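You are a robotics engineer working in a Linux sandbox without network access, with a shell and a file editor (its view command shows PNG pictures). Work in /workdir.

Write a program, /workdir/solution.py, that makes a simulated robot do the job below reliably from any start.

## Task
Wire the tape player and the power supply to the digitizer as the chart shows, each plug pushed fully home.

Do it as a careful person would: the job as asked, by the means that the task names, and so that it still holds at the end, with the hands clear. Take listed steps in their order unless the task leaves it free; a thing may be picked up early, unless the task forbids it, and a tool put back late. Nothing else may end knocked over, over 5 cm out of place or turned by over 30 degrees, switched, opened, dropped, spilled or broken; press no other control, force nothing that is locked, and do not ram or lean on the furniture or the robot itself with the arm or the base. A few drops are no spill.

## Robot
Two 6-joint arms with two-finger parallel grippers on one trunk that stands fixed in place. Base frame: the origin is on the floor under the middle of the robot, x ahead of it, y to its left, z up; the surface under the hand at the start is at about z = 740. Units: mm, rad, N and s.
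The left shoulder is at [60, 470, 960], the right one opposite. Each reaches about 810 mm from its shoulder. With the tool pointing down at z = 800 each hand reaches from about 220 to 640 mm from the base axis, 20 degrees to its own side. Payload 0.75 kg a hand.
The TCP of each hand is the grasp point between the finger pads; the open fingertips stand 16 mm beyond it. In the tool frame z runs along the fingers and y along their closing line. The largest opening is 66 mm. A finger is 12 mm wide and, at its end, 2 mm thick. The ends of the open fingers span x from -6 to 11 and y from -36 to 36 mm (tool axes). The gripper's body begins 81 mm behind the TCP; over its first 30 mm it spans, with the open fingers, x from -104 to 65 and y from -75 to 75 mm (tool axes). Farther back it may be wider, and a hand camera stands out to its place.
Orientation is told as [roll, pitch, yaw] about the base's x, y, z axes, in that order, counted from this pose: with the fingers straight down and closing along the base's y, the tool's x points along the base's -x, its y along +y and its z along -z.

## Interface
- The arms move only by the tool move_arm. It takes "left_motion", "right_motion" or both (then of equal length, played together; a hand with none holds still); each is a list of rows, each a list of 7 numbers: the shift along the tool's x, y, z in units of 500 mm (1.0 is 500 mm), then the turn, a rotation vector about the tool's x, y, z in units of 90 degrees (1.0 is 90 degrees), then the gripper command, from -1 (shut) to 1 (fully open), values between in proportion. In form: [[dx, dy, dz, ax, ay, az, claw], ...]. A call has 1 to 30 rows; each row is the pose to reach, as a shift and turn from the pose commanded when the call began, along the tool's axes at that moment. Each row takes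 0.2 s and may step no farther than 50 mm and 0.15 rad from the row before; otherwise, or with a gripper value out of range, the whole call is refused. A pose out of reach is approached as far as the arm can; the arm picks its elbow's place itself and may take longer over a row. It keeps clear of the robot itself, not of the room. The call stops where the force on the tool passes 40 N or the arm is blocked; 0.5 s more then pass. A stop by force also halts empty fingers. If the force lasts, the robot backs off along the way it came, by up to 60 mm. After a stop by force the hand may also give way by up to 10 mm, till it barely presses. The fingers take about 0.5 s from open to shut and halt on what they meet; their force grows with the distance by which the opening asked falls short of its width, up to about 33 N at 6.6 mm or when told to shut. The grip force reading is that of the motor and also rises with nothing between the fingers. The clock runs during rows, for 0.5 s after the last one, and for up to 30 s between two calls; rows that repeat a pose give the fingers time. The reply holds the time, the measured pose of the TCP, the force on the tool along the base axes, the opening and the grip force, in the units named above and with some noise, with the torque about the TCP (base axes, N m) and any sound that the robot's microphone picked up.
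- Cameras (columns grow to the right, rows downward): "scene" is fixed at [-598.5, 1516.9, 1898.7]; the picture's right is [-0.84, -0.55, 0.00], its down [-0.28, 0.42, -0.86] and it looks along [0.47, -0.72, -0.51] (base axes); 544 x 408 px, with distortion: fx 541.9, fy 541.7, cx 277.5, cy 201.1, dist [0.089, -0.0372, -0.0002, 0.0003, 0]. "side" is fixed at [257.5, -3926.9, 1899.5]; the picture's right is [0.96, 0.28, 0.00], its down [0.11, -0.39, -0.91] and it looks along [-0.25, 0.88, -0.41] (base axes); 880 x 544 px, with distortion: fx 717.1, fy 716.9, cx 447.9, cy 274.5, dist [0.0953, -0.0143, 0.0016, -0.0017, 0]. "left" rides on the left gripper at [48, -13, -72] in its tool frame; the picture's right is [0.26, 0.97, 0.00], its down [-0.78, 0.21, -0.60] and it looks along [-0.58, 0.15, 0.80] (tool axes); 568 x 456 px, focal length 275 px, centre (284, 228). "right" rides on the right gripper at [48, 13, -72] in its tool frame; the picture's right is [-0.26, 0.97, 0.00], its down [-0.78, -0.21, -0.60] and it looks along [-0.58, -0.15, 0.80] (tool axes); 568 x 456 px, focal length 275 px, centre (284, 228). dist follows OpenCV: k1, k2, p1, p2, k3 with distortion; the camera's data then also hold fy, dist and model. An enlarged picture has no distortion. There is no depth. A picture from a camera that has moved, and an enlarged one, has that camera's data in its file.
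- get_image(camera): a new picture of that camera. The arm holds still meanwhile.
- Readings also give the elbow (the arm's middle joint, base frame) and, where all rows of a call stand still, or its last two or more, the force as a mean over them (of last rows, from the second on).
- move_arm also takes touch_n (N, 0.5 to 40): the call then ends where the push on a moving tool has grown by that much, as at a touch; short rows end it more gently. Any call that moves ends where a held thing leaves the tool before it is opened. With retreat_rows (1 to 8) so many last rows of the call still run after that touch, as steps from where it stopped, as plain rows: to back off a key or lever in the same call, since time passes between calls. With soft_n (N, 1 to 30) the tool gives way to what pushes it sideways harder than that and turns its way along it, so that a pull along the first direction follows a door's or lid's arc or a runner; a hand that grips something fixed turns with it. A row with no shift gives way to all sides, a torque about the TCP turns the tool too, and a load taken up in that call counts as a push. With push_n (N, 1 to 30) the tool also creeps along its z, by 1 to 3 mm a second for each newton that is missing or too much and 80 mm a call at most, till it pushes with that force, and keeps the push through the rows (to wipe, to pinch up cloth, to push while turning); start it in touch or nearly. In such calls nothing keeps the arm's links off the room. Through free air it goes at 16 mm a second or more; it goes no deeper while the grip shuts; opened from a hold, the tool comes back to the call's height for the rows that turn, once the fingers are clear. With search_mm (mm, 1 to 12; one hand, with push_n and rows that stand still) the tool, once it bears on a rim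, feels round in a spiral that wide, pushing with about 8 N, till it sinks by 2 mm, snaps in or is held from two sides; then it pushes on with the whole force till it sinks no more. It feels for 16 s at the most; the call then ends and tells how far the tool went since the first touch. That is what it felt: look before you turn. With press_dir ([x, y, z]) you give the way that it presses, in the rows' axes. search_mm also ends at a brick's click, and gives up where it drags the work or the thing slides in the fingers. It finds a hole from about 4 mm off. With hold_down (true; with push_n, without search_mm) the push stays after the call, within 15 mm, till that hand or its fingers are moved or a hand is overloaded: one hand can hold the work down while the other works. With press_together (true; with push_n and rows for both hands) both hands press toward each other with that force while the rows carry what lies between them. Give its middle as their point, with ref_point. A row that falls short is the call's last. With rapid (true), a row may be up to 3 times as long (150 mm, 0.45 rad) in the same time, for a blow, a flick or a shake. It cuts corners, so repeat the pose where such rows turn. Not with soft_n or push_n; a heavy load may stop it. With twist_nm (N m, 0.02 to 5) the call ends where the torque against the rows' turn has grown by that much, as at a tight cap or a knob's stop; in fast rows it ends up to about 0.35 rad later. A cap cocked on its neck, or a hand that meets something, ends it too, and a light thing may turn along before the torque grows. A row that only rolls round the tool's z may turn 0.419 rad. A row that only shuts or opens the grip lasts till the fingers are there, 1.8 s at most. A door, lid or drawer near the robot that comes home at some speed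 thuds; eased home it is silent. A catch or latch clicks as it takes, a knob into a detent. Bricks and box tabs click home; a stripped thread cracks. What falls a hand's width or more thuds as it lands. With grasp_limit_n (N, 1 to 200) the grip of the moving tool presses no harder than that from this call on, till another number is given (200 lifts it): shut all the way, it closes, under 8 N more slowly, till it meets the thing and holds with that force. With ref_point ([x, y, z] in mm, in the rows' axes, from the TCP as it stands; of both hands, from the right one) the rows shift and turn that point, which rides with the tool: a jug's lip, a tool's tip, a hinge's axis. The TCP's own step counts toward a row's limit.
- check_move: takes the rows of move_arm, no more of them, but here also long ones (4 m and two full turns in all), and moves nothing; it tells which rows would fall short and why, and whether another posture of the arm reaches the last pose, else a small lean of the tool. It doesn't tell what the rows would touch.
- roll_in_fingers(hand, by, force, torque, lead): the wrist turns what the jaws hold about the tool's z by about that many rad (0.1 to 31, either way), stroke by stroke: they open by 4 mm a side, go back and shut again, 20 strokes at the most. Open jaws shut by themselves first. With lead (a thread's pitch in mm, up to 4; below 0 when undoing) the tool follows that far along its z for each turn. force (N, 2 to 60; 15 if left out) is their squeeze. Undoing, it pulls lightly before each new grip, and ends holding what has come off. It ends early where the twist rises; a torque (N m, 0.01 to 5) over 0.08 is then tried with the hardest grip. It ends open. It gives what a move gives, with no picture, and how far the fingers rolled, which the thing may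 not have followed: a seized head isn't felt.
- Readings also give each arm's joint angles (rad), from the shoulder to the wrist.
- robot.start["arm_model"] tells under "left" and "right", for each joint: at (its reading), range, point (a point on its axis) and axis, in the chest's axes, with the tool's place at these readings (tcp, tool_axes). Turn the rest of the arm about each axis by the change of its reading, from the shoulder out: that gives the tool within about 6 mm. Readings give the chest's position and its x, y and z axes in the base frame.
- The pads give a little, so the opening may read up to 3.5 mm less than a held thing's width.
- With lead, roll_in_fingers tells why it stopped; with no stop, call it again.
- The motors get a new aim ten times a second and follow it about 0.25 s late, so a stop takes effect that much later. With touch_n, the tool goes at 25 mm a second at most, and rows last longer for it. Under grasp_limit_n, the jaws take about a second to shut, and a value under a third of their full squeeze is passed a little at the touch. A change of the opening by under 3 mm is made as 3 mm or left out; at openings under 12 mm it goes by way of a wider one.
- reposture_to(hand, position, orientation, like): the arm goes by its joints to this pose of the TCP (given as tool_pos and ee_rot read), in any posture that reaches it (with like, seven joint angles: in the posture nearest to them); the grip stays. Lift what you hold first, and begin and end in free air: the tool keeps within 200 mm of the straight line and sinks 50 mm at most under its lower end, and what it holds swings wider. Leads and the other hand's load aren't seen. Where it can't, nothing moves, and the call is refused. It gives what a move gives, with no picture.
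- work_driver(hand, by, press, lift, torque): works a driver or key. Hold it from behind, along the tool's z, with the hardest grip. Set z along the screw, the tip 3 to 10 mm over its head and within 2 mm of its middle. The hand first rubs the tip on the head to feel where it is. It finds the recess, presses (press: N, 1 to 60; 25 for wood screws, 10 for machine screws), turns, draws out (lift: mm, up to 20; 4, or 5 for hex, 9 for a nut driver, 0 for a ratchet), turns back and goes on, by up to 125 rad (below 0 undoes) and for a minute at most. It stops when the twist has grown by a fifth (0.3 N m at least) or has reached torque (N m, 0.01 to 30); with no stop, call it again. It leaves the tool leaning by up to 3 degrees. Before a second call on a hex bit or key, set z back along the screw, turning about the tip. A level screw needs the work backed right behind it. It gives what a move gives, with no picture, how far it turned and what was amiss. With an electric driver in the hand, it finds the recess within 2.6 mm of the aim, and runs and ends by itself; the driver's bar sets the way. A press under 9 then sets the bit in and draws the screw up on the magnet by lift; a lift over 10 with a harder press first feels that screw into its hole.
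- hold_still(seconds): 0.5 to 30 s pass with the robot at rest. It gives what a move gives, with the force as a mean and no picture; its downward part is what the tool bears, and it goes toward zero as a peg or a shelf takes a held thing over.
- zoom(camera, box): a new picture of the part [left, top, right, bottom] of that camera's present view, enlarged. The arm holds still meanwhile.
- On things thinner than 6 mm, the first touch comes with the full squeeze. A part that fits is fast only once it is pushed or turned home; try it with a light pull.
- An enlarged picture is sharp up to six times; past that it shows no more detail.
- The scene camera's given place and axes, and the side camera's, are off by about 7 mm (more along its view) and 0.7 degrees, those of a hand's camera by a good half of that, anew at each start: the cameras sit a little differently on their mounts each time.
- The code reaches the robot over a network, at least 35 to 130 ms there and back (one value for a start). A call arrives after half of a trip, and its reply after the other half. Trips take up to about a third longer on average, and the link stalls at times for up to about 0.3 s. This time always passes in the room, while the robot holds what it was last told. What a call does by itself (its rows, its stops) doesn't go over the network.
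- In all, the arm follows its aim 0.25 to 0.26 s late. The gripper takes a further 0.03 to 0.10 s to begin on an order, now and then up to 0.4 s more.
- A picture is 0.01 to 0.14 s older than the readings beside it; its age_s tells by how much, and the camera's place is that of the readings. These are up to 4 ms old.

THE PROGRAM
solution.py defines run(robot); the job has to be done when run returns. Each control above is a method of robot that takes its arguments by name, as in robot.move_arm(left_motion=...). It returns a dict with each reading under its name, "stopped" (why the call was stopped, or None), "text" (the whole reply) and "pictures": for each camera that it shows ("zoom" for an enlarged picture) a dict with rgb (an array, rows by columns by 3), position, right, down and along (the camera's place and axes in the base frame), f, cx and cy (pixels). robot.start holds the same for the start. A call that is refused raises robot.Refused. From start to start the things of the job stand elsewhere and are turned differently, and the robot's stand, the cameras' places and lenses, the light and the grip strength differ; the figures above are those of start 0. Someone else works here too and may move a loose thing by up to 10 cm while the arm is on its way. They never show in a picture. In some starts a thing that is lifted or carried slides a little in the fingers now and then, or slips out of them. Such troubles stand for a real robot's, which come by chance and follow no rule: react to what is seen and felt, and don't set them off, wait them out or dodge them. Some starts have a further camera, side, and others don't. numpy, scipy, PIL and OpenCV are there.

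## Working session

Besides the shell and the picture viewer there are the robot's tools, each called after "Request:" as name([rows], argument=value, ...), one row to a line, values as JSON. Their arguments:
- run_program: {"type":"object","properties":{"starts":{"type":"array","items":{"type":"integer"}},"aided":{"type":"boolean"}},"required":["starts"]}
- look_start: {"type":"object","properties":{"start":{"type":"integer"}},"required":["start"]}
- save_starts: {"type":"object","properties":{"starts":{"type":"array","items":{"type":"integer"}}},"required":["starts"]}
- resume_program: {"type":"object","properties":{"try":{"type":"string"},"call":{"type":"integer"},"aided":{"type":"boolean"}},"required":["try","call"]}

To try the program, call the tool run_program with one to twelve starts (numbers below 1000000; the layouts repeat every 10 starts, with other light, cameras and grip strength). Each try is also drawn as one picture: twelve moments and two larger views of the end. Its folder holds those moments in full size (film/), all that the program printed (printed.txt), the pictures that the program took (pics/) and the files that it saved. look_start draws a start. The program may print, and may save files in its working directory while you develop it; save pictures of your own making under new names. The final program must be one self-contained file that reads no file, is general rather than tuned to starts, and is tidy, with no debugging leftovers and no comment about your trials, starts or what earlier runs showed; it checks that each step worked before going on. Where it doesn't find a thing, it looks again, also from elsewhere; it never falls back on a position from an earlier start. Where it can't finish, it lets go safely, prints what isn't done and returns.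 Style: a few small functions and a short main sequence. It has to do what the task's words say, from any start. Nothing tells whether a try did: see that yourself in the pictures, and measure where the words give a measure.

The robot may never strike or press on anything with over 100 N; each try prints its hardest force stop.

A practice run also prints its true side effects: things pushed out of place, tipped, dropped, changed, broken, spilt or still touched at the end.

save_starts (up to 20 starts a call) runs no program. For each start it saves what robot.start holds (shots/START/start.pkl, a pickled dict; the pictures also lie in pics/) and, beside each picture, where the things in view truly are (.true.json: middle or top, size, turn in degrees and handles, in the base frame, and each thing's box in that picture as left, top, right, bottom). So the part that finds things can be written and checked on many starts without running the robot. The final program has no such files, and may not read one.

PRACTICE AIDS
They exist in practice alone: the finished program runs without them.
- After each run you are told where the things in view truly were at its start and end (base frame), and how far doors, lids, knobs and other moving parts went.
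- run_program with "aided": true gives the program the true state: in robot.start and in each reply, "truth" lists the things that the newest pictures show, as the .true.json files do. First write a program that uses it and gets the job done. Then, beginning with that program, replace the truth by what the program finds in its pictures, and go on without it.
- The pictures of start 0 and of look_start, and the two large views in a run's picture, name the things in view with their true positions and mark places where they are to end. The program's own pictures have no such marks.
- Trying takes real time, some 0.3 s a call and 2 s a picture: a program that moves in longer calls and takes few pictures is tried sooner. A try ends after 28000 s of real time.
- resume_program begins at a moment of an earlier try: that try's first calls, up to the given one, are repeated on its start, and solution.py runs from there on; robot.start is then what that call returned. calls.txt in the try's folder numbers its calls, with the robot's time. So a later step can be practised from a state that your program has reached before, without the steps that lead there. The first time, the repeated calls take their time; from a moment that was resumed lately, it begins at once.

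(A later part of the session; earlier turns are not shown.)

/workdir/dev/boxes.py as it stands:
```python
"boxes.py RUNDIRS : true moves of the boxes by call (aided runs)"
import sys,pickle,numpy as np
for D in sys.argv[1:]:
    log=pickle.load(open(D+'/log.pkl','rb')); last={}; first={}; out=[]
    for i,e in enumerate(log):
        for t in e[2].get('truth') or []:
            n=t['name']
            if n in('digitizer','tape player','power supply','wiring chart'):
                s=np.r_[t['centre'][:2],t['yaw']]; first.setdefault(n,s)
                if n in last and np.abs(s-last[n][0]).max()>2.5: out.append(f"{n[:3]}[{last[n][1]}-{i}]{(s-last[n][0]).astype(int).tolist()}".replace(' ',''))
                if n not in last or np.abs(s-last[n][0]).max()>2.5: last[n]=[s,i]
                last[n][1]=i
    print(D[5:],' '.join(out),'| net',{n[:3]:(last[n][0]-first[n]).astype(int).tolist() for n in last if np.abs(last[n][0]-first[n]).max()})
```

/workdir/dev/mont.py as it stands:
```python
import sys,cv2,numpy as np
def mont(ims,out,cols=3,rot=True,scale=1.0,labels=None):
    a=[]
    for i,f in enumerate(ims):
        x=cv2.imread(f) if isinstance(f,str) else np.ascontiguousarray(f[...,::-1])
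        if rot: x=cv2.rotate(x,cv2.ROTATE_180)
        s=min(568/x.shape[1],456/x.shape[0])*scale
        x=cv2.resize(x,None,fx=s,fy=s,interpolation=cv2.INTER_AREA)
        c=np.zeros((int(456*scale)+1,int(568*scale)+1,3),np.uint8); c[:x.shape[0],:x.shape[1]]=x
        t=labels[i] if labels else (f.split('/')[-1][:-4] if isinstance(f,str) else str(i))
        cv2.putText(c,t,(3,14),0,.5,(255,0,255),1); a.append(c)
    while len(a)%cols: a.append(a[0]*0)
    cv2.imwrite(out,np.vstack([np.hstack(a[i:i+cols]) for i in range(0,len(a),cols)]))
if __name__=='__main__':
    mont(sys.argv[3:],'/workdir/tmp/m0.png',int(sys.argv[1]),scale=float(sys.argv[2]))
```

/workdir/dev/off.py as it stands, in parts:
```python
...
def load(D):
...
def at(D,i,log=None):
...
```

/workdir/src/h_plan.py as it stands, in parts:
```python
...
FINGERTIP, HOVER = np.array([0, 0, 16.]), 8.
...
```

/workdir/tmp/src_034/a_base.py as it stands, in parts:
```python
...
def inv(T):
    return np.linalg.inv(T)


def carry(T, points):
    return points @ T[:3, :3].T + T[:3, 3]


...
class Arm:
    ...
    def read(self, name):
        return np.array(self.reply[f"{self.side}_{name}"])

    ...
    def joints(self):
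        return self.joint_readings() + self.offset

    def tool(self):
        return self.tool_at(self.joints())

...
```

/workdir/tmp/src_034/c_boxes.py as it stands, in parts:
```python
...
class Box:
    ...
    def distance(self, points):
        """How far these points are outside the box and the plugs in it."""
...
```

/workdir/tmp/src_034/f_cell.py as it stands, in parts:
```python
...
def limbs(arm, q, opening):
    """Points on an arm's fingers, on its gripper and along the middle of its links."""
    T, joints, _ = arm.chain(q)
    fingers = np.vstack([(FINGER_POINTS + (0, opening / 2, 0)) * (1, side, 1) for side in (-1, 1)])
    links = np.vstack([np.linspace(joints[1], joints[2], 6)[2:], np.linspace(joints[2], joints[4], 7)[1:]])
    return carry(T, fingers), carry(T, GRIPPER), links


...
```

```bash
cd /workdir && for d in runs/020_*; do python3 dev/nn.py $d 2>/dev/null | grep -E "JOB (red|white|yellow)" | grep -E "p[0-9]+" | sed -E 's/\|\[[0-9]+\] (pick|descended)[^|]*\|//g; s/\[[0-9]+\] JOB (.)[a-z]* \[[^]]*\]/\1/; s/ find.*p(4|6)(d7)?:[0-9.]+//; s/ +/ /g; s/d7//g' | cut -c1-150 | sed "s|^|${d:14} |"; done | head -70
```

```text
0 r right 24 digitizer p8:9.3 p10:9.6 p12:10.1 p14:10.9 p16:12.7 SNAP p18:14.8
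0 w right 24 digitizer p8:8.2 p10:8.9 p12:9.3 p14:9.8 p16:10.4 SNAP p18:13.7
0 w left 24 tape player p8:9.4 p10:9.9 p12:10.6 SNAP p14:14.2
0 r left 24 tape player p8:9.8 p10:10.2 p12:10.8 SNAP p14:14.4
0 y left 24 tape player p8:9.3 p10:9.5 p12:10.0 SNAP p14:13.8
0 y left 24 digitizer p8:8.6 p10:9.2 p12:9.8 p14:9.8 p16:10.2 p18:11.6 p20:16.4(4,-2) 9.8<6> |[470] trouble in hand the yellow plug did not go into the 
0 y left 24 digitizer p8:8.0 p10:10.1 p10:11.2 p12:11.3 p14:11.9 p16:13.4 8.7<4> p16d9:22.9(9,3) 8.8<14> |[651] trouble in hand the yellow plug did not 
0 y left 24 digitizer p8:9.0 p10:10.6 p12:10.8 p14:11.7 p16:15.0(2,-1) 9.6<5> p16d9:12.6 p16d9:13.8 9.4<4> p16d11:10.7 p18d11:12.7 p20d11:16.3(3,-1) 9.3
0 y left 24 digitizer p8:10.0 p10:10.3 p12:12.4 p12:12.8 p14:13.6 9.7<3> 9.8 |[810] trouble in hand the yellow plug did not go into the digitizer| |[810
1 w right 24 digitizer p8:8.4 p10:8.9 p12:9.2 p14:9.3 p16:9.4 p18:9.6 p20:10.0 p22:10.7 9.2 |[141] trouble in hand the white plug did not go into the di
1 w right 24 digitizer p8:9.2 p10:9.6 p12:9.9 p14:10.1 p16:10.4 p18:10.6 p20:11.4 p22:13.3 10.0<2> p22d9:11.1 9.9 |[258] trouble in hand the white plug 
1 w right 24 digitizer p8:8.8 p10:9.0 p12:9.7 p14:9.8 p16:10.0 p18:10.0 p20:10.8 p22:11.7 9.5 |[309] trouble in hand the white plug did not go into the 
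1 w left 24 tape player p8:8.8 p10:9.2 p12:9.4 p14:9.9 SNAP p16:13.7
1 r left 24 tape player p8:9.6 p10:9.8 p12:12.3 SNAP p12:14.3
1 r right 24 digitizer p8:9.1 p10:9.7 p12:9.8 p14:10.0 p16:10.3 p18:12.5 SNAP p18:14.2
1 w right 24 digitizer p8:8.9 p10:9.2 p12:9.6 p14:9.7 p16:9.8 p18:9.9 p20:10.2 p22:10.8 9.4 |[461] trouble in hand the white plug did not go into the di
1 w right 24 digitizer p8:8.8 p10:9.2 p12:9.9 p14:10.1 p16:10.4 p18:14.3 9.8<4> p18d9:10.2 p20d9:13.4 9.8<3> p20d11:13.2 p20d11:15.8 9.9<5> 9.6 |[509] t
1 w right 24 digitizer p8:8.8 p10:9.3 p12:10.1 p14:10.2 p16:10.5 p18:13.2 p18:15.1 9.9<5> p18d9:10.8 p20d9:15.1(-2,-1) 9.7<5> p20d11:12.3 p20d11:14.0 9.
1 w right 24 digitizer p8:9.2 p10:9.7 p12:10.2 p14:10.4 p16:10.6 p18:11.7 p20:15.6 10.2<5> p20d9:14.5 9.9<4> p20d11:10.2 p22d11:14.2 9.6<4> 9.6 |[612] t
1 w right 24 digitizer p8:9.0 p10:9.2 p12:9.3 p14:9.3 p16:10.4 p18:12.6 p18:15.2 9.2<5> 9.0 |[811] trouble in hand the white plug did not go into the di
2 y left 33 tape player p8:9.0 p10:9.3 p12:10.4 p14:10.3 p16:10.4 p18:12.2 SNAP p20:14.2
2 y right 24 digitizer p8:9.5 p10:10.1 p12:10.7 p14:11.3 SNAP p16:16.2
2 w left 33 tape player(0,5) h0.6 4.4 |[276] !! move_arm stopped in row 15 (left hand): the force on the tool passed | |[276] trouble in hand the white 
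2 w left 33 tape player p8:9.9 p10:9.8 p12:10.2 p14:10.3 p16:10.6 p18:12.3 SNAP p20:13.4
2 r right 33 digitizer p8:9.7 p10:10.4 p12:10.5 p14:10.7 p16:10.8 p18:12.2 p20:16.2 11.0<4> p20d9:11.8(1,-2) p22d9:11.9(1,-3) 11.2 |[409] trouble in han
2 r right 24 digitizer p8:9.1 p10:9.9 p12:10.1 p14:10.3 p16:10.8 p18:11.2 SNAP p20:22.5
2 r left 33 tape player p8:9.4 p10:9.6 SNAP p12:12.0
2 w right 24 digitizer p8:8.9 p10:9.5 p12:9.5 p14:10.0 p16:11.4 p18:16.6 9.4<7> p18d9:12.0 p18d9:17.1 9.3<7> 9.2 |[1040] trouble in hand the white plug 
3 w left 33 digitizer p8:9.4 p10:9.4 p12:9.6 p14:9.8 p16:9.9 p18:10.1 p20:10.1 p22:10.4 8.8 |[176] trouble in hand the white plug did not go into the di
3 w right 24 digitizer p8:7.8 p10:8.7 p12:9.1 p14:9.8 p16:10.7 p18:11.4 p20:11.6 SNAP p22:19.1
3 r left 42 tape player p8:9.2 p10:9.2 p12:9.9 p14:11.4 SNAP p16:13.4
3 r left 33 digitizer (-1,-3) p8:4.7(1,-9) h0.5 4.4(1,-8) |[343] trouble in hand the red plug did not go into the digitizer| |[343] laying down [452.8 2
3 r right 24 digitizer p8:8.3 p10:8.8 p12:9.6 p14:10.5 SNAP p16:14.2
3 y left 33 digitizer p8:8.7 p10:8.8 p12:8.9 p14:9.2 p16:9.8 p18:10.0 p20:10.4 p22:13.3 9.8<4> p22d9:11.3 9.3 |[432] trouble in hand the yellow plug did
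3 y left 33 digitizer p8:9.9 p10:10.1 p12:10.5 p14:11.8 p16:12.5 p18:13.6(2,-2) 10.2<3> p18d9:11.4 p20d9:13.0 p22d9:14.8 10.0<4> p22d11:11.8 9.7<2> |[48
3 y left 33 digitizer p8:10.0 p10:10.1 p12:10.3 p14:10.4 p16:11.5 p18:12.7 p20:14.4 10.1<4> p20d9:11.7 p22d9:13.9 10.2<4> p22d11:12.1 10.1<2> |[528] tro
3 y left 33 digitizer p8:9.3 p10:9.3 p12:9.4 p14:10.5 p16:11.9 p18:13.2 p20:15.2 8.9<6> p20d9:12.7 p20d9:13.9(2,-0) 9.5<4> p20d11:10.8 p22d11:10.8 9.6 |
3 w left 42 tape player p8:9.2 p10:9.4 p12:9.7 p14:10.1 p16:10.5 p18:12.4 SNAP p20:14.2
3 y left 42 tape player (-2,-5) h0.5 7.7(-1,-6) |[663] trouble in hand the yellow plug did not go into the tape player| |[663] laying down [472.2 29.6 7
3 y right 33 digitizer p8:9.6 p8:10.1 p10:10.5 p12:20.5 9.7<12> 9.6 |[745] trouble in hand the yellow plug did not go into the digitizer| |[745] laying 
3 y left 42 tape player h0.4(0,-3) p8:5.6(0,-3) p10:6.7 p12:7.5 p14:8.2 p16:9.9 p18:12.3(-2,6) h0.2 |[981] trouble in hand the yellow plug did not go in
4 w left 42 tape player p8:8.8 p10:8.8 p12:9.1 p14:9.5 p16:10.6 p18:11.7 SNAP p20:13.7
4 r left 42 tape player(2,-3) p8:7.7(2,-4) h0.5 10.2(0,-4) |[221] trouble in hand the red plug did not go into the tape player| |[221] laying down [472.
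4 r left 42 tape player p8:7.5 p10:8.5 p12:8.9 p14:9.0 p16:9.1 p18:9.5 p20:9.9 p22:10.8 10.5 |[287] trouble in hand the red plug did not go into the tap
4 r left 42 tape player p8:9.6 p10:9.7 p12:10.1 p14:11.5 p16:12.3 SNAP p18:13.1
4 y left 33 digitizer p8:10.0 p10:10.1 p12:10.3(0,-2) p14:10.3(-0,-2) p16:10.8(0,-2) p18:11.6(0,-2) p20:12.9(1,-3) p22:15.1(2,-2) 10.1<4> p22d9:11.5 9.8
4 y right 24 digitizer p8:9.0 p10:9.1 p12:9.2 p14:9.5 p16:10.4 p18:27.6 9.5<18> p18d9:24.7 9.2<15> p18d11:40.3(-3,2) 12.0<28> 9.4<3> |[452] trouble in h
4 y left 42 tape player p8:9.1 p10:9.7 p12:10.4 p14:10.7 p16:11.3 SNAP p18:12.9
5 w left 24 tape player p8:9.6 p10:10.5 p12:10.7 p14:10.8 SNAP p16:13.2
5 w right 24 digitizer p8:8.0 p8:8.6 p10:9.7 p12:10.3 p14:10.4 SNAP p16:35.7
5 r left 24 tape player p8:3.8(1,-6) h0.5 3.8(0,-6) |[267] trouble in hand the red plug did not go into the tape player| |[267] laying down [530.6 246.3
5 r left 24 tape player(1,-3) p8:7.0(1,-5) h0.5 7.0(0,-5) |[365] trouble in hand the red plug did not go into the tape player| |[365] laying down [550. 
5 r left 24 tape player(-1,-3) p8:2.9(-1,-3) p10:2.9(-1,-3) p12:3.8(-1,-5) h0.6 3.4(-1,-4) |[461] trouble in hand the red plug did not go into the tape 
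5 r left 24 tape player(2,-4) p8:3.9(2,-5) h0.6 3.3(1,-4) |[545] trouble in hand the red plug did not go into the tape player| |[545] laying down [569.4
5 r right 24 digitizer p8:9.0 p10:9.9 p12:10.5 SNAP p14:17.0
5 r left 24 tape player(0,-3) p8:3.9(0,-3) p10:4.5(0,-3) p12:4.4(0,-3) p14:4.8(0,-4) p16:6.0(1,-5) h0.5 5.0(1,-4) |[706] trouble in hand the red plug di
5 r left 24 tape player p8:9.7 p10:11.2 SNAP p12:12.9
5 y left 33 tape player (1,-3) p8:6.0(1,-4) 5.7(1,-3) |[804] trouble in hand the yellow plug did not go into the tape player| |[804] laying down [491.7 
5 y left 24 tape player p8:9.8 p10:9.9 p12:10.6 p14:11.2 SNAP p16:13.8
5 y left 50 digitizer p8:10.0 p10:10.2 p12:10.1 p14:10.4(1,-3) p16:10.5(1,-3) p18:10.9(1,-2) p20:10.9(1,-3) p22:11.7(1,-3) 9.5 |[971] trouble in hand th
5 y right 24 digitizer p8:9.6 p10:10.6 p12:10.9 p14:21.5 9.5<12> p14d9:17.9 9.3<8> p14d11:13.8 11.6<2> 12.5 |[1040] trouble in hand the yellow plug did 
6 r right 24 digitizer p8:9.2 p10:9.3 p12:9.4(-0,-2) p14:9.7(-0,-2) p16:9.7(-1,-2) p18:9.9(-1,-2) p20:10.1(-1,-2) p22:10.7(-1,-3) 9.3 |[159] trouble in 
6 r right 24 digitizer p8:9.4 p10:9.5 p12:9.7 p14:9.7 p16:10.1 p18:10.2(-1,-2) p20:10.3(-1,-2) p22:11.2(-1,-2) 9.3 |[247] trouble in hand the red plug d
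6 y right 24 digitizer p8:10.1 p10:10.4 p12:10.2 p14:10.2 p16:10.4 p18:10.8 p20:12.1(-1,-2) p22:17.7(-3,-1) 9.6<7> p22d9:15.2 9.5<5> p22d11:13.9 10.0<4>
6 y right 24 digitizer p8:9.0 p10:9.5 p12:9.8 p14:10.5 p16:12.4 p18:14.6 9.4<5> p18d9:11.8 p18d9:14.1 9.6<4> p18d11:10.7 p20d11:12.7 p20d11:14.7 9.6<5> 
6 y left 24 tape player p8:8.6 p10:8.9 p12:9.5 p14:9.9 SNAP p16:12.7
6 y right 24 digitizer p8:9.0 p10:10.0 p12:10.7 p14:11.8 p16:12.6 p18:14.9 9.9<5> p18d9:12.8 p18d9:14.3 10.2<4> 10.9 |[460] trouble in hand the yellow p
6 r left 24 tape player p8:9.7 p10:10.6 p12:10.9 SNAP p14:14.8
6 r right 24 digitizer p8:9.0 p10:9.7 p12:9.8 p14:9.9 p16:10.5 p18:13.4 9.8<3> 9.7 |[588] trouble in hand the red plug did not go into the digitizer| |[
6 w left 24 tape player p8:8.9 p10:9.4 p12:9.8 p14:12.4 SNAP p14:14.3
```

```bash
cd /workdir && for s in 0 1 2 3 4 5 6 7 9; do python3 dev/nn.py runs/034_start2$s | grep STEADY | sed -E 's/\|\[[0-9]+\] (pick|descended)[^|]*\|//g; s/JOB (.)[a-z]* \[[^]]*\]/\1/; s/ find.*roll/ r/; s/ +/ /g' | cut -c1-230 | sed "s|^|$s |"; done; python3 dev/boxes.py runs/034_start2[17]
```

```text
0 [88] y left 24 digitizer r0 -12.2 -3.1 3.4 7.6 STEADYr(1,-0,4;F23) SNAP p20:14.9 14.2
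0 [134] b right 16 digitizer r0 -10.5 -2.2 3.1 5.0 STEADYl(3,-1,4;F25) p20:10.6 9.5
0 [187] w right 24 digitizer r0 -14.4 -2.1 3.0 6.6 8.3 STEADYl(1,-2,3;F22) SNAP p20:14.6(-1,2) 14.2
0 [274] r right 24 digitizer r0 -14.4 -3.0 3.3 6.5 8.5 STEADYl(-1,2,3;F22) SNAP p20:14.5 14.2
1 [95] b right 24 digitizer r-10 -12.0 -2.9 3.0 4.9 STEADYl(3,-1,4;F24) SNAP p20:11.0 10.0
1 [138] w right 24 digitizer r0 -13.8 -2.9 2.5 3.7 6.6 7.4 STEADYl(2,-1,5;F27) p20:23.1(-12,1) 10.2<13> p20d2:21.9(-7,-1) 9.6<12> 4.3 -4.0(2,1) -3.9(2,1) -3.1(1,0) 3.0 4.4 6.3 6.8 7.0 p20d3:13.4(-4,-1) 7.2<6> 1.4 1.3 -3.0 2.7 3.6 4.
1 [264] r right 24 digitizer r0 -12.4 -4.2 2.3 3.3 4.8 7.0 8.3 STEADYl(-2,1,2;F24) p20:10.3 10.0 gap[dig r]4.1 |[311] AGAIN red digitizer right| gap[dig r]4.1 9.7 p17d2:11.7 10.1<2> gap[dig r]4.1 |[328] AGAIN red digitizer right| ga
1 [449] y right 24 digitizer r0 -12.8 -3.0 3.6 4.7 8.1 |[475] swap| gap[dig y]4.5 |[481] AGAIN yellow digitizer left| gap[dig y]4.9 8.2 STEADYr(3,1,2;F20) SNAP p20:14.7 13.4
2 [112] y right 24 digitizer r0 -12.1 -3.6 2.2 8.2 |[135] swap| gap[dig y]4.8 |[141] AGAIN yellow digitizer left| gap[dig y]5.9 8.8 STEADYr(2,1,5;F29) p20:10.0 10.1 p23:10.7 10.4 SNAP p26:13.9 13.7
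2 [184] w left 33 digitizer r-10 -15.3 -3.1 4.3 6.9 8.2 STEADYr(4,2,7;F22) p20:11.6 11.6 |[222] !! move_arm stopped in row 7 (left hand): the force on the tool passed i| SNAP |[227] TROUBLE stopped in row 7 (left hand): the force on
2 [250] r right 24 digitizer r0 -12.4 -3.3 4.0 5.0 8.5 STEADYl(2,-2,5;F22) SNAP p20:16.4 15.8
2 [309] b right 33 digitizer r0 -11.7 -4.3 3.3 4.7 STEADYl(2,-2,5;F18) SNAP p20:14.8 12.1<3>
3 [91] b left 42 digitizer r-10 -11.3 -3.5 -4.1 2.0 4.3 6.7 STEADYr(4,4,8;F24) p17d2:7.5 6.4 0.2(-2,-2) 0.1(-2,-1) -3.0 2.7 4.2 5.3 p20d2:6.8 7.2 0.5 1.2 h0.6 -3.2 3.9(1,1) 6.1 p23d1:7.3 7.5 -1.2(-2,1) -0.1(-2,1) -3.2 3.8(0,3) -6.4 
3 [193] w left 33 digitizer r0 -15.1 -4.4 3.3 6.1 8.0 STEADYr(2,0,4;F31) p20:10.4 10.2 p23:12.6 12.3 SNAP p26:13.8 13.7 |[239] RESYNC [ 3.8 61.4 -10.1 -1.8 9.5 3. ]|
3 [242] r right 24 digitizer r0 -14.0 -3.0(-2,-1) -2.9 1.9 1.4 7.8 STEADYl(1,-1,5;F18) SNAP p20:17.1 15.2<3>
3 [345] y left 33 digitizer r0 -14.7 -2.5 3.3 5.0 6.7 8.6 STEADYr(6,3,8;F24) p17d2:11.0 11.1 0.7 0.9 -2.8 2.9 5.0 7.4 p20d2:9.7 9.7 2.9 -3.2(-2,-1) -3.3(-2,-1) -3.4 2.8 4.4 5.1 8.5 p23d1:10.9 10.7 0.7 0.9 -4.3 -2.8 2.1 3.4 5.6 8.1 p
3 [511] b right 24 power supply r0 -14.1 -2.8(-1,-2) -2.8 1.1(1,1) 1.2 1.8 3.0 4.6 |[545] swap| gap[pow b]-1.5q0.31 gap[pow b]-1.2q0.34 gap[pow b]4.8 |[555] AGAIN black power supply left| gap[pow b]5.4q0.3 gap[pow b]5.0q0.42 gap[pow
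3 [1523] b right 24 power supply r0 -12.7 -3.9 1.6 2.8 4.2 4.9 |[1550] swap| |[1556] gap: box unclear 43 0.41| find(162,0.93,0.6,d=3,1) gap[pow b]5.3 |[1560] AGAIN black power supply left| gap[pow b]4.8 2.8 4.7 STEADYr(5,5,8;F25) p1
4 [89] y left 33 digitizer r0 -13.8 -1.7 3.4 5.1 7.8 STEADYr(2,2,6;F28) p20:9.0 8.6 p23:9.2 9.0 p26:11.5 9.4 p27:10.8 9.7 p27:10.9 9.8 gap[dig y]4.6 |[139] AGAIN yellow digitizer left| gap[dig y]5.5 8.8 STEADYr(0,0,4;F29) p20:12.5 1
4 [175] w right 24 digitizer r0 -15.0 -2.6 3.0 7.2 |[206] swap| |[212] gap: box unclear 75 0.65| find gap[dig w]5.8 |[216] AGAIN white digitizer left| gap[dig w]6.3 9.4 STEADYr(3,4,8;F23) p17d2:11.4 10.9 2.5 2.8 -3.9 3.0 5.0 7.3 9.5
4 [402] r right 24 digitizer r0 -14.3 -3.0 4.0 8.3 STEADYl(1,-2,6;F21) SNAP p20:15.2 15.1
4 [452] b right 50 digitizer r0 -12.0 -3.5 2.9 4.8 STEADYl(0,-1,6;F23) SNAP p20:15.2 10.8<4>
5 [116] y left 42 digitizer r0 -12.6 -2.7 3.3 5.1 7.6 STEADYr(-1,1,2;F30) p20:10.2 10.2 p23:12.9 12.4 SNAP p26:14.5 14.5
5 [177] w right 16 digitizer r0 -11.2 -3.9 2.5 7.2 |[210] swap| gap[dig w]6.2 |[216] AGAIN white digitizer left| gap[dig w]6.5 7.9 STEADYr(0,-0,2;F27) p20:11.2 11.2 SNAP p23:14.0 14.1
5 [256] r right 24 digitizer r0 -13.4 -3.4 2.9 5.8 9.0 |[286] swap| gap[dig r]5.1 |[292] AGAIN red digitizer left| gap[dig r]5.5 14.9<-6> STEADYr(4,5,6;F25) p20:16.4 9.8<6> p20d2:11.1 10.8 1.9 1.8 -2.9 3.1 4.9 6.9 8.2 p23d1:11.8 11.
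5 [473] r right 42 digitizer r0 -12.0 -3.6 3.8 8.6 |[497] swap| gap[dig r]5.4 |[503] AGAIN red digitizer left| gap[dig r]4.9 8.6 STEADYr(-0,-2,2;F30) p20:10.8 10.4 p23:10.8 10.4 p26:12.5(-0,2) 13.2 SNAP
5 [553] b right 24 digitizer r0 -12.7 -3.0 1.4 4.3 5.6 |[584] swap| gap[dig b]5.3 |[590] AGAIN black digitizer left| gap[dig b]3.0q0.69 h0.6 5.0 STEADYr(-2,-0,2;F28) p20:6.6 6.2 |[609] !! move_arm stopped in row 6 (left hand): the f
6 [78] y right 24 digitizer r0 -10.4 -3.5 3.6 5.0 8.0 |[105] swap| gap[dig y]6.0 |[111] AGAIN yellow digitizer left| gap[dig y]6.6 8.1 STEADYr(2,1,3;F25) SNAP p20:14.5 14.1
6 [145] w right 16 digitizer r0 -14.0 -2.0 2.9 5.8 7.4 |[174] swap| gap[dig w]5.9 |[180] AGAIN white digitizer right| gap[dig w]6.0 8.0 STEADYl(2,2,3;F27) p20:10.1 9.6 SNAP p23:13.5 13.4
6 [211] b right 42 digitizer h0.5 r-10 -12.6 -3.1 2.4 4.5 5.1 STEADYl(1,-1,3;F28) p20:10.0 6.8(1,2)<3> p20d2:10.2 7.5<2> 1.4 1.1 -3.5(-1,-2) -1.7(-0,2) -3.2 3.1 3.6 4.1 5.7 SNAP p23d1:10.9 10.2
6 [299] r right 24 digitizer |[309] RESYNC [ -7. 61.3 3.7 -10.3 8.3 20.3]| r0 -12.2 -4.0 2.6 4.6 7.4 STEADYl(1,-0,5;F24) p20:10.0 9.4 SNAP p23:13.5 14.0
7 [97] b right 24 digitizer r0 -13.2 -2.8(0,2) -4.2 -3.1 2.7 4.4 5.6 STEADYl(-0,-0,2;F24) p20:10.5 h0.6 9.4
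7 [144] y left 24 digitizer r-10 -13.1 -3.5 3.3 7.3 STEADYr(0,-1,5;F27) SNAP p20:13.7 13.1
7 [187] w right 24 digitizer r0 -14.8 -3.3 2.5 6.7 8.1 STEADYl(1,0,5;F26) p20:19.9(-9,1) 9.3<10> p20d2:19.0(-8,-0) 9.6<10> 2.0 2.0 -3.1 2.4 4.1 7.1 9.2 SNAP p20d3:14.1 12.9
7 [248] r right 24 digitizer r0 -14.9<2> -2.8 3.6 4.7 8.1 STEADYl(4,-0,3;F23) p20:10.9 10.5 SNAP p23:14.7 14.8
9 [73] b right 24 digitizer r0 -13.7 -1.4 3.2 5.0 STEADYl(-1,-1,2;F26) p20:9.3 7.1<2> SNAP p23:13.9 11.4<3>
9 [120] y left 24 digitizer r-10 -12.8 -2.5 -3.2 0.0(1,-2) 0.0(1,-2) -0.2(2,-2) -0.2(1,-2) -0.2(1,-2) -5.5(0,2) 2.8 3.8 6.4 8.4 STEADYr(2,-1,2;F26) SNAP p20:14.5 14.2
9 [187] w right 24 digitizer r10 -15.6 -2.1 -3.3 2.7 4.2 7.1 8.2 STEADYl(1,0,2;F23) SNAP p20:13.1 13.2
9 [239] r right 24 digitizer r0 -13.4 -3.3 2.6 4.7 7.7 STEADYl(2,-3,4;F23) SNAP p20:12.6 12.9
034_start21 dig[171-172][16,-7,4] dig[173-174][11,-7,0] dig[195-196][6,-3,1] dig[212-213][4,-1,0] dig[227-228][5,-1,0] dig[336-337][3,-1,1] dig[404-405][3,0,0] | net {'dig': [48, -20, 6]}
034_start27 dig[216-217][12,-5,3] dig[218-219][11,-5,2] | net {'dig': [23, -10, 5]}
```

```bash
cd /workdir && cat > tmp/t28.py <<'E'
exec(open('/workdir/dev/off.py').read())
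for D in sorted(glob.glob('/workdir/runs/034_*')):
    log=pickle.load(open(D+'/log.pkl','rb'))
    for m in re.finditer(r'\[(\d+)\] steady (\w+)',open(D+'/notes.txt').read()):
        i=int(m[1]); cell,_=at(D,i,log); h=cell.arms[m[2]=='right']; f,b,l=limbs(h,h.joints(),0); T=h.tool()
        box=min((cell.digitizer,cell.supply),key=lambda x:x.distance(f).min()); box.filled=set()
        print(D[-2:],i,m[2][0],box.name[:3],carry(inv(box.frame)@T,FINGERTIP).round(),'pitch %.0f'%np.degrees(np.arccos(-T[2,2])),'tape %.0f %.0f'%(cell.player.distance(f).min(),cell.player.distance(b).min()),'own %.0f %.0f'%(box.distance(f).min(),box.distance(b).min()),'q2 %.2f'%h.joints()[2],h.read('force'))
E
python3 tmp/t28.py
```

```text
20 117 r dig [ 56. -51.  79.] pitch 20 tape 205 200 own 1 58 q2 1.13 [ 2.2  2.8 23.3]
20 167 l dig [28. 50. 79.] pitch 35 tape 58 19 own -1 43 q2 0.96 [ 0.   0.7 25.1]
20 218 l dig [ 56. 100.  78.] pitch 50 tape 7 0 own -1 63 q2 1.33 [ 5.9 -4.3 21.7]
20 305 l dig [55. 53. 78.] pitch 50 tape 25 2 own -1 30 q2 1.11 [ 12.8 -10.7  21.5]
21 125 l dig [28. 51. 78.] pitch 50 tape 27 1 own -1 32 q2 0.88 [ 7.8 -5.9 24. ]
21 171 l dig [ 27. 101.  80.] pitch 51 tape 5 -1 own 1 70 q2 1.17 [ 3.  -0.3 26.9]
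21 254 r dig [57. -2. 76.] pitch 20 tape 176 168 own -1 56 q2 0.95 [-0.3  0.5 24.3]
21 302 l dig [ 23. 103.  77.] pitch 35 tape 37 22 own -1 72 q2 0.71 [ 4.1 -3.9 23.8]
21 374 l dig [ 56. 101.  79.] pitch 51 tape 22 -2 own -1 48 q2 0.89 [ 8.4 -8.3 22.9]
21 401 l dig [ 57. 101.  79.] pitch 51 tape 22 -2 own -1 48 q2 0.89 [ 14.6 -13.4  22.1]
21 496 r dig [58. 52. 78.] pitch 21 tape 120 105 own -0 57 q2 0.74 [-6.5 -4.2 19.7]
22 155 r dig [56. 53. 80.] pitch 36 tape 93 130 own -0 33 q2 1.69 [ 2.2  1.7 28.7]
22 219 r dig [57. 55. 82.] pitch 51 tape 92 141 own 0 8 q2 1.84 [ 0.7  0.1 21.8]
22 284 l dig [ 27. 102.  80.] pitch 66 tape 28 51 own -0 59 q2 0.97 [-1.8  0.  22.1]
22 339 l dig [28. 50. 80.] pitch 66 tape 55 24 own -0 23 q2 0.87 [ 14.6 -18.4  18. ]
23 123 r dig [ 26. -96.  83.] pitch 52 tape 244 284 own 2 55 q2 2.30 [ 0.2  1.1 23.6]
23 227 r dig [ 56. -49.  79.] pitch 20 tape 195 193 own 1 59 q2 1.82 [ 3.4  3.7 30.9]
23 287 l dig [ 26. 102.  80.] pitch 65 tape 49 53 own -0 59 q2 1.06 [ 6.9 -6.1 18.1]
23 378 r dig [58. 57. 83.] pitch 51 tape 89 141 own 1 9 q2 1.64 [-2.6 -0.9 24.2]
23 492 r dig [56.  1. 79.] pitch 20 tape 145 160 own 1 59 q2 1.57 [ 4.4  2.2 27.5]
23 579 r pow [53.  8. 83.] pitch 52 tape 345 382 own 1 16 q2 2.65 [-1.8 -0.9 24.1]
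23 1577 r pow [54.  7. 83.] pitch 52 tape 344 384 own 1 17 q2 2.64 [ 0.   1.4 24.7]
24 120 r dig [55. 54. 81.] pitch 36 tape 95 128 own 1 35 q2 1.82 [ 4.2  0.9 28.2]
24 156 r dig [55.  1. 79.] pitch 21 tape 148 163 own 1 58 q2 1.90 [-0.6 -0.2 29. ]
24 231 r dig [25.  5. 83.] pitch 52 tape 146 183 own 2 8 q2 2.18 [-0.2 -1.4 22.9]
24 327 r dig [26.  5. 83.] pitch 52 tape 145 183 own 2 8 q2 2.18 [ 3.8  1.5 22. ]
24 437 l dig [ 27. 101.  81.] pitch 65 tape 41 61 own 0 60 q2 0.95 [ 5.8 -5.1 21.1]
24 484 l dig [26. 51. 81.] pitch 65 tape 73 35 own 0 22 q2 0.86 [-2.6  1.4 23.3]
25 147 r dig [54. 51. 77.] pitch 20 tape 99 116 own -1 57 q2 1.34 [ 6.2  2.7 29.5]
25 231 r dig [56.  0. 77.] pitch 20 tape 150 159 own -1 57 q2 1.61 [ 1.5  1.2 26.8]
25 307 r dig [54.  7. 81.] pitch 51 tape 145 185 own -0 6 q2 1.96 [-3.5 -0.3 25.2]
25 521 r dig [ 56. -52.  77.] pitch 20 tape 203 197 own -1 57 q2 1.87 [ 3.1  0.6 30.2]
25 606 r dig [  54. -104.   77.] pitch 20 tape 254 237 own -1 75 q2 2.08 [ 2.9  1.1 27.7]
25 637 r dig [  54. -106.   77.] pitch 19 tape 256 237 own -1 76 q2 2.07 [ 2.2  2.1 28.5]
25 668 r dig [  53. -108.   77.] pitch 20 tape 258 238 own -1 76 q2 2.08 [ 1.3 -0.2 37.4]
26 128 r dig [57.  0. 78.] pitch 35 tape 151 161 own -0 30 q2 1.05 [ 8.8  5.6 25.3]
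26 194 l dig [ 57. 103.  78.] pitch 35 tape 18 15 own -1 73 q2 0.80 [ 9.2 -6.8 26.7]
26 245 l dig [26. 49. 78.] pitch 36 tape 58 21 own -0 47 q2 0.77 [ 10.3 -10.8  28.1]
26 330 l dig [ 26. 101.  80.] pitch 36 tape 25 18 own 0 75 q2 0.98 [ 8.7 -6.2 24.3]
27 134 l dig [25. 51. 77.] pitch 35 tape 58 25 own -1 49 q2 0.92 [11.4 -9.9 24.1]
27 174 r dig [25. -1. 80.] pitch 35 tape 154 183 own 2 41 q2 1.14 [ 3.3  1.3 27.4]
27 216 l dig [ 56. 102.  80.] pitch 50 tape 6 0 own 0 64 q2 1.16 [ 3.4 -2.  25.7]
27 277 l dig [29. 50. 78.] pitch 50 tape 38 2 own -2 32 q2 0.81 [ 3.6 -3.8 22.8]
29 101 l dig [24. 50. 77.] pitch 35 tape 61 24 own -1 46 q2 0.97 [ 6.3 -6.9 25.7]
29 170 r dig [27. -1. 78.] pitch 35 tape 153 183 own -1 38 q2 1.17 [ 4.1  1.7 26. ]
29 227 l dig [ 56. 102.  77.] pitch 35 tape 18 14 own -2 68 q2 0.91 [ 3.3 -2.8 22.7]
29 269 l dig [27. 48. 78.] pitch 51 tape 28 1 own -1 30 q2 1.07 [ 5.8 -6.2 23.2]
```

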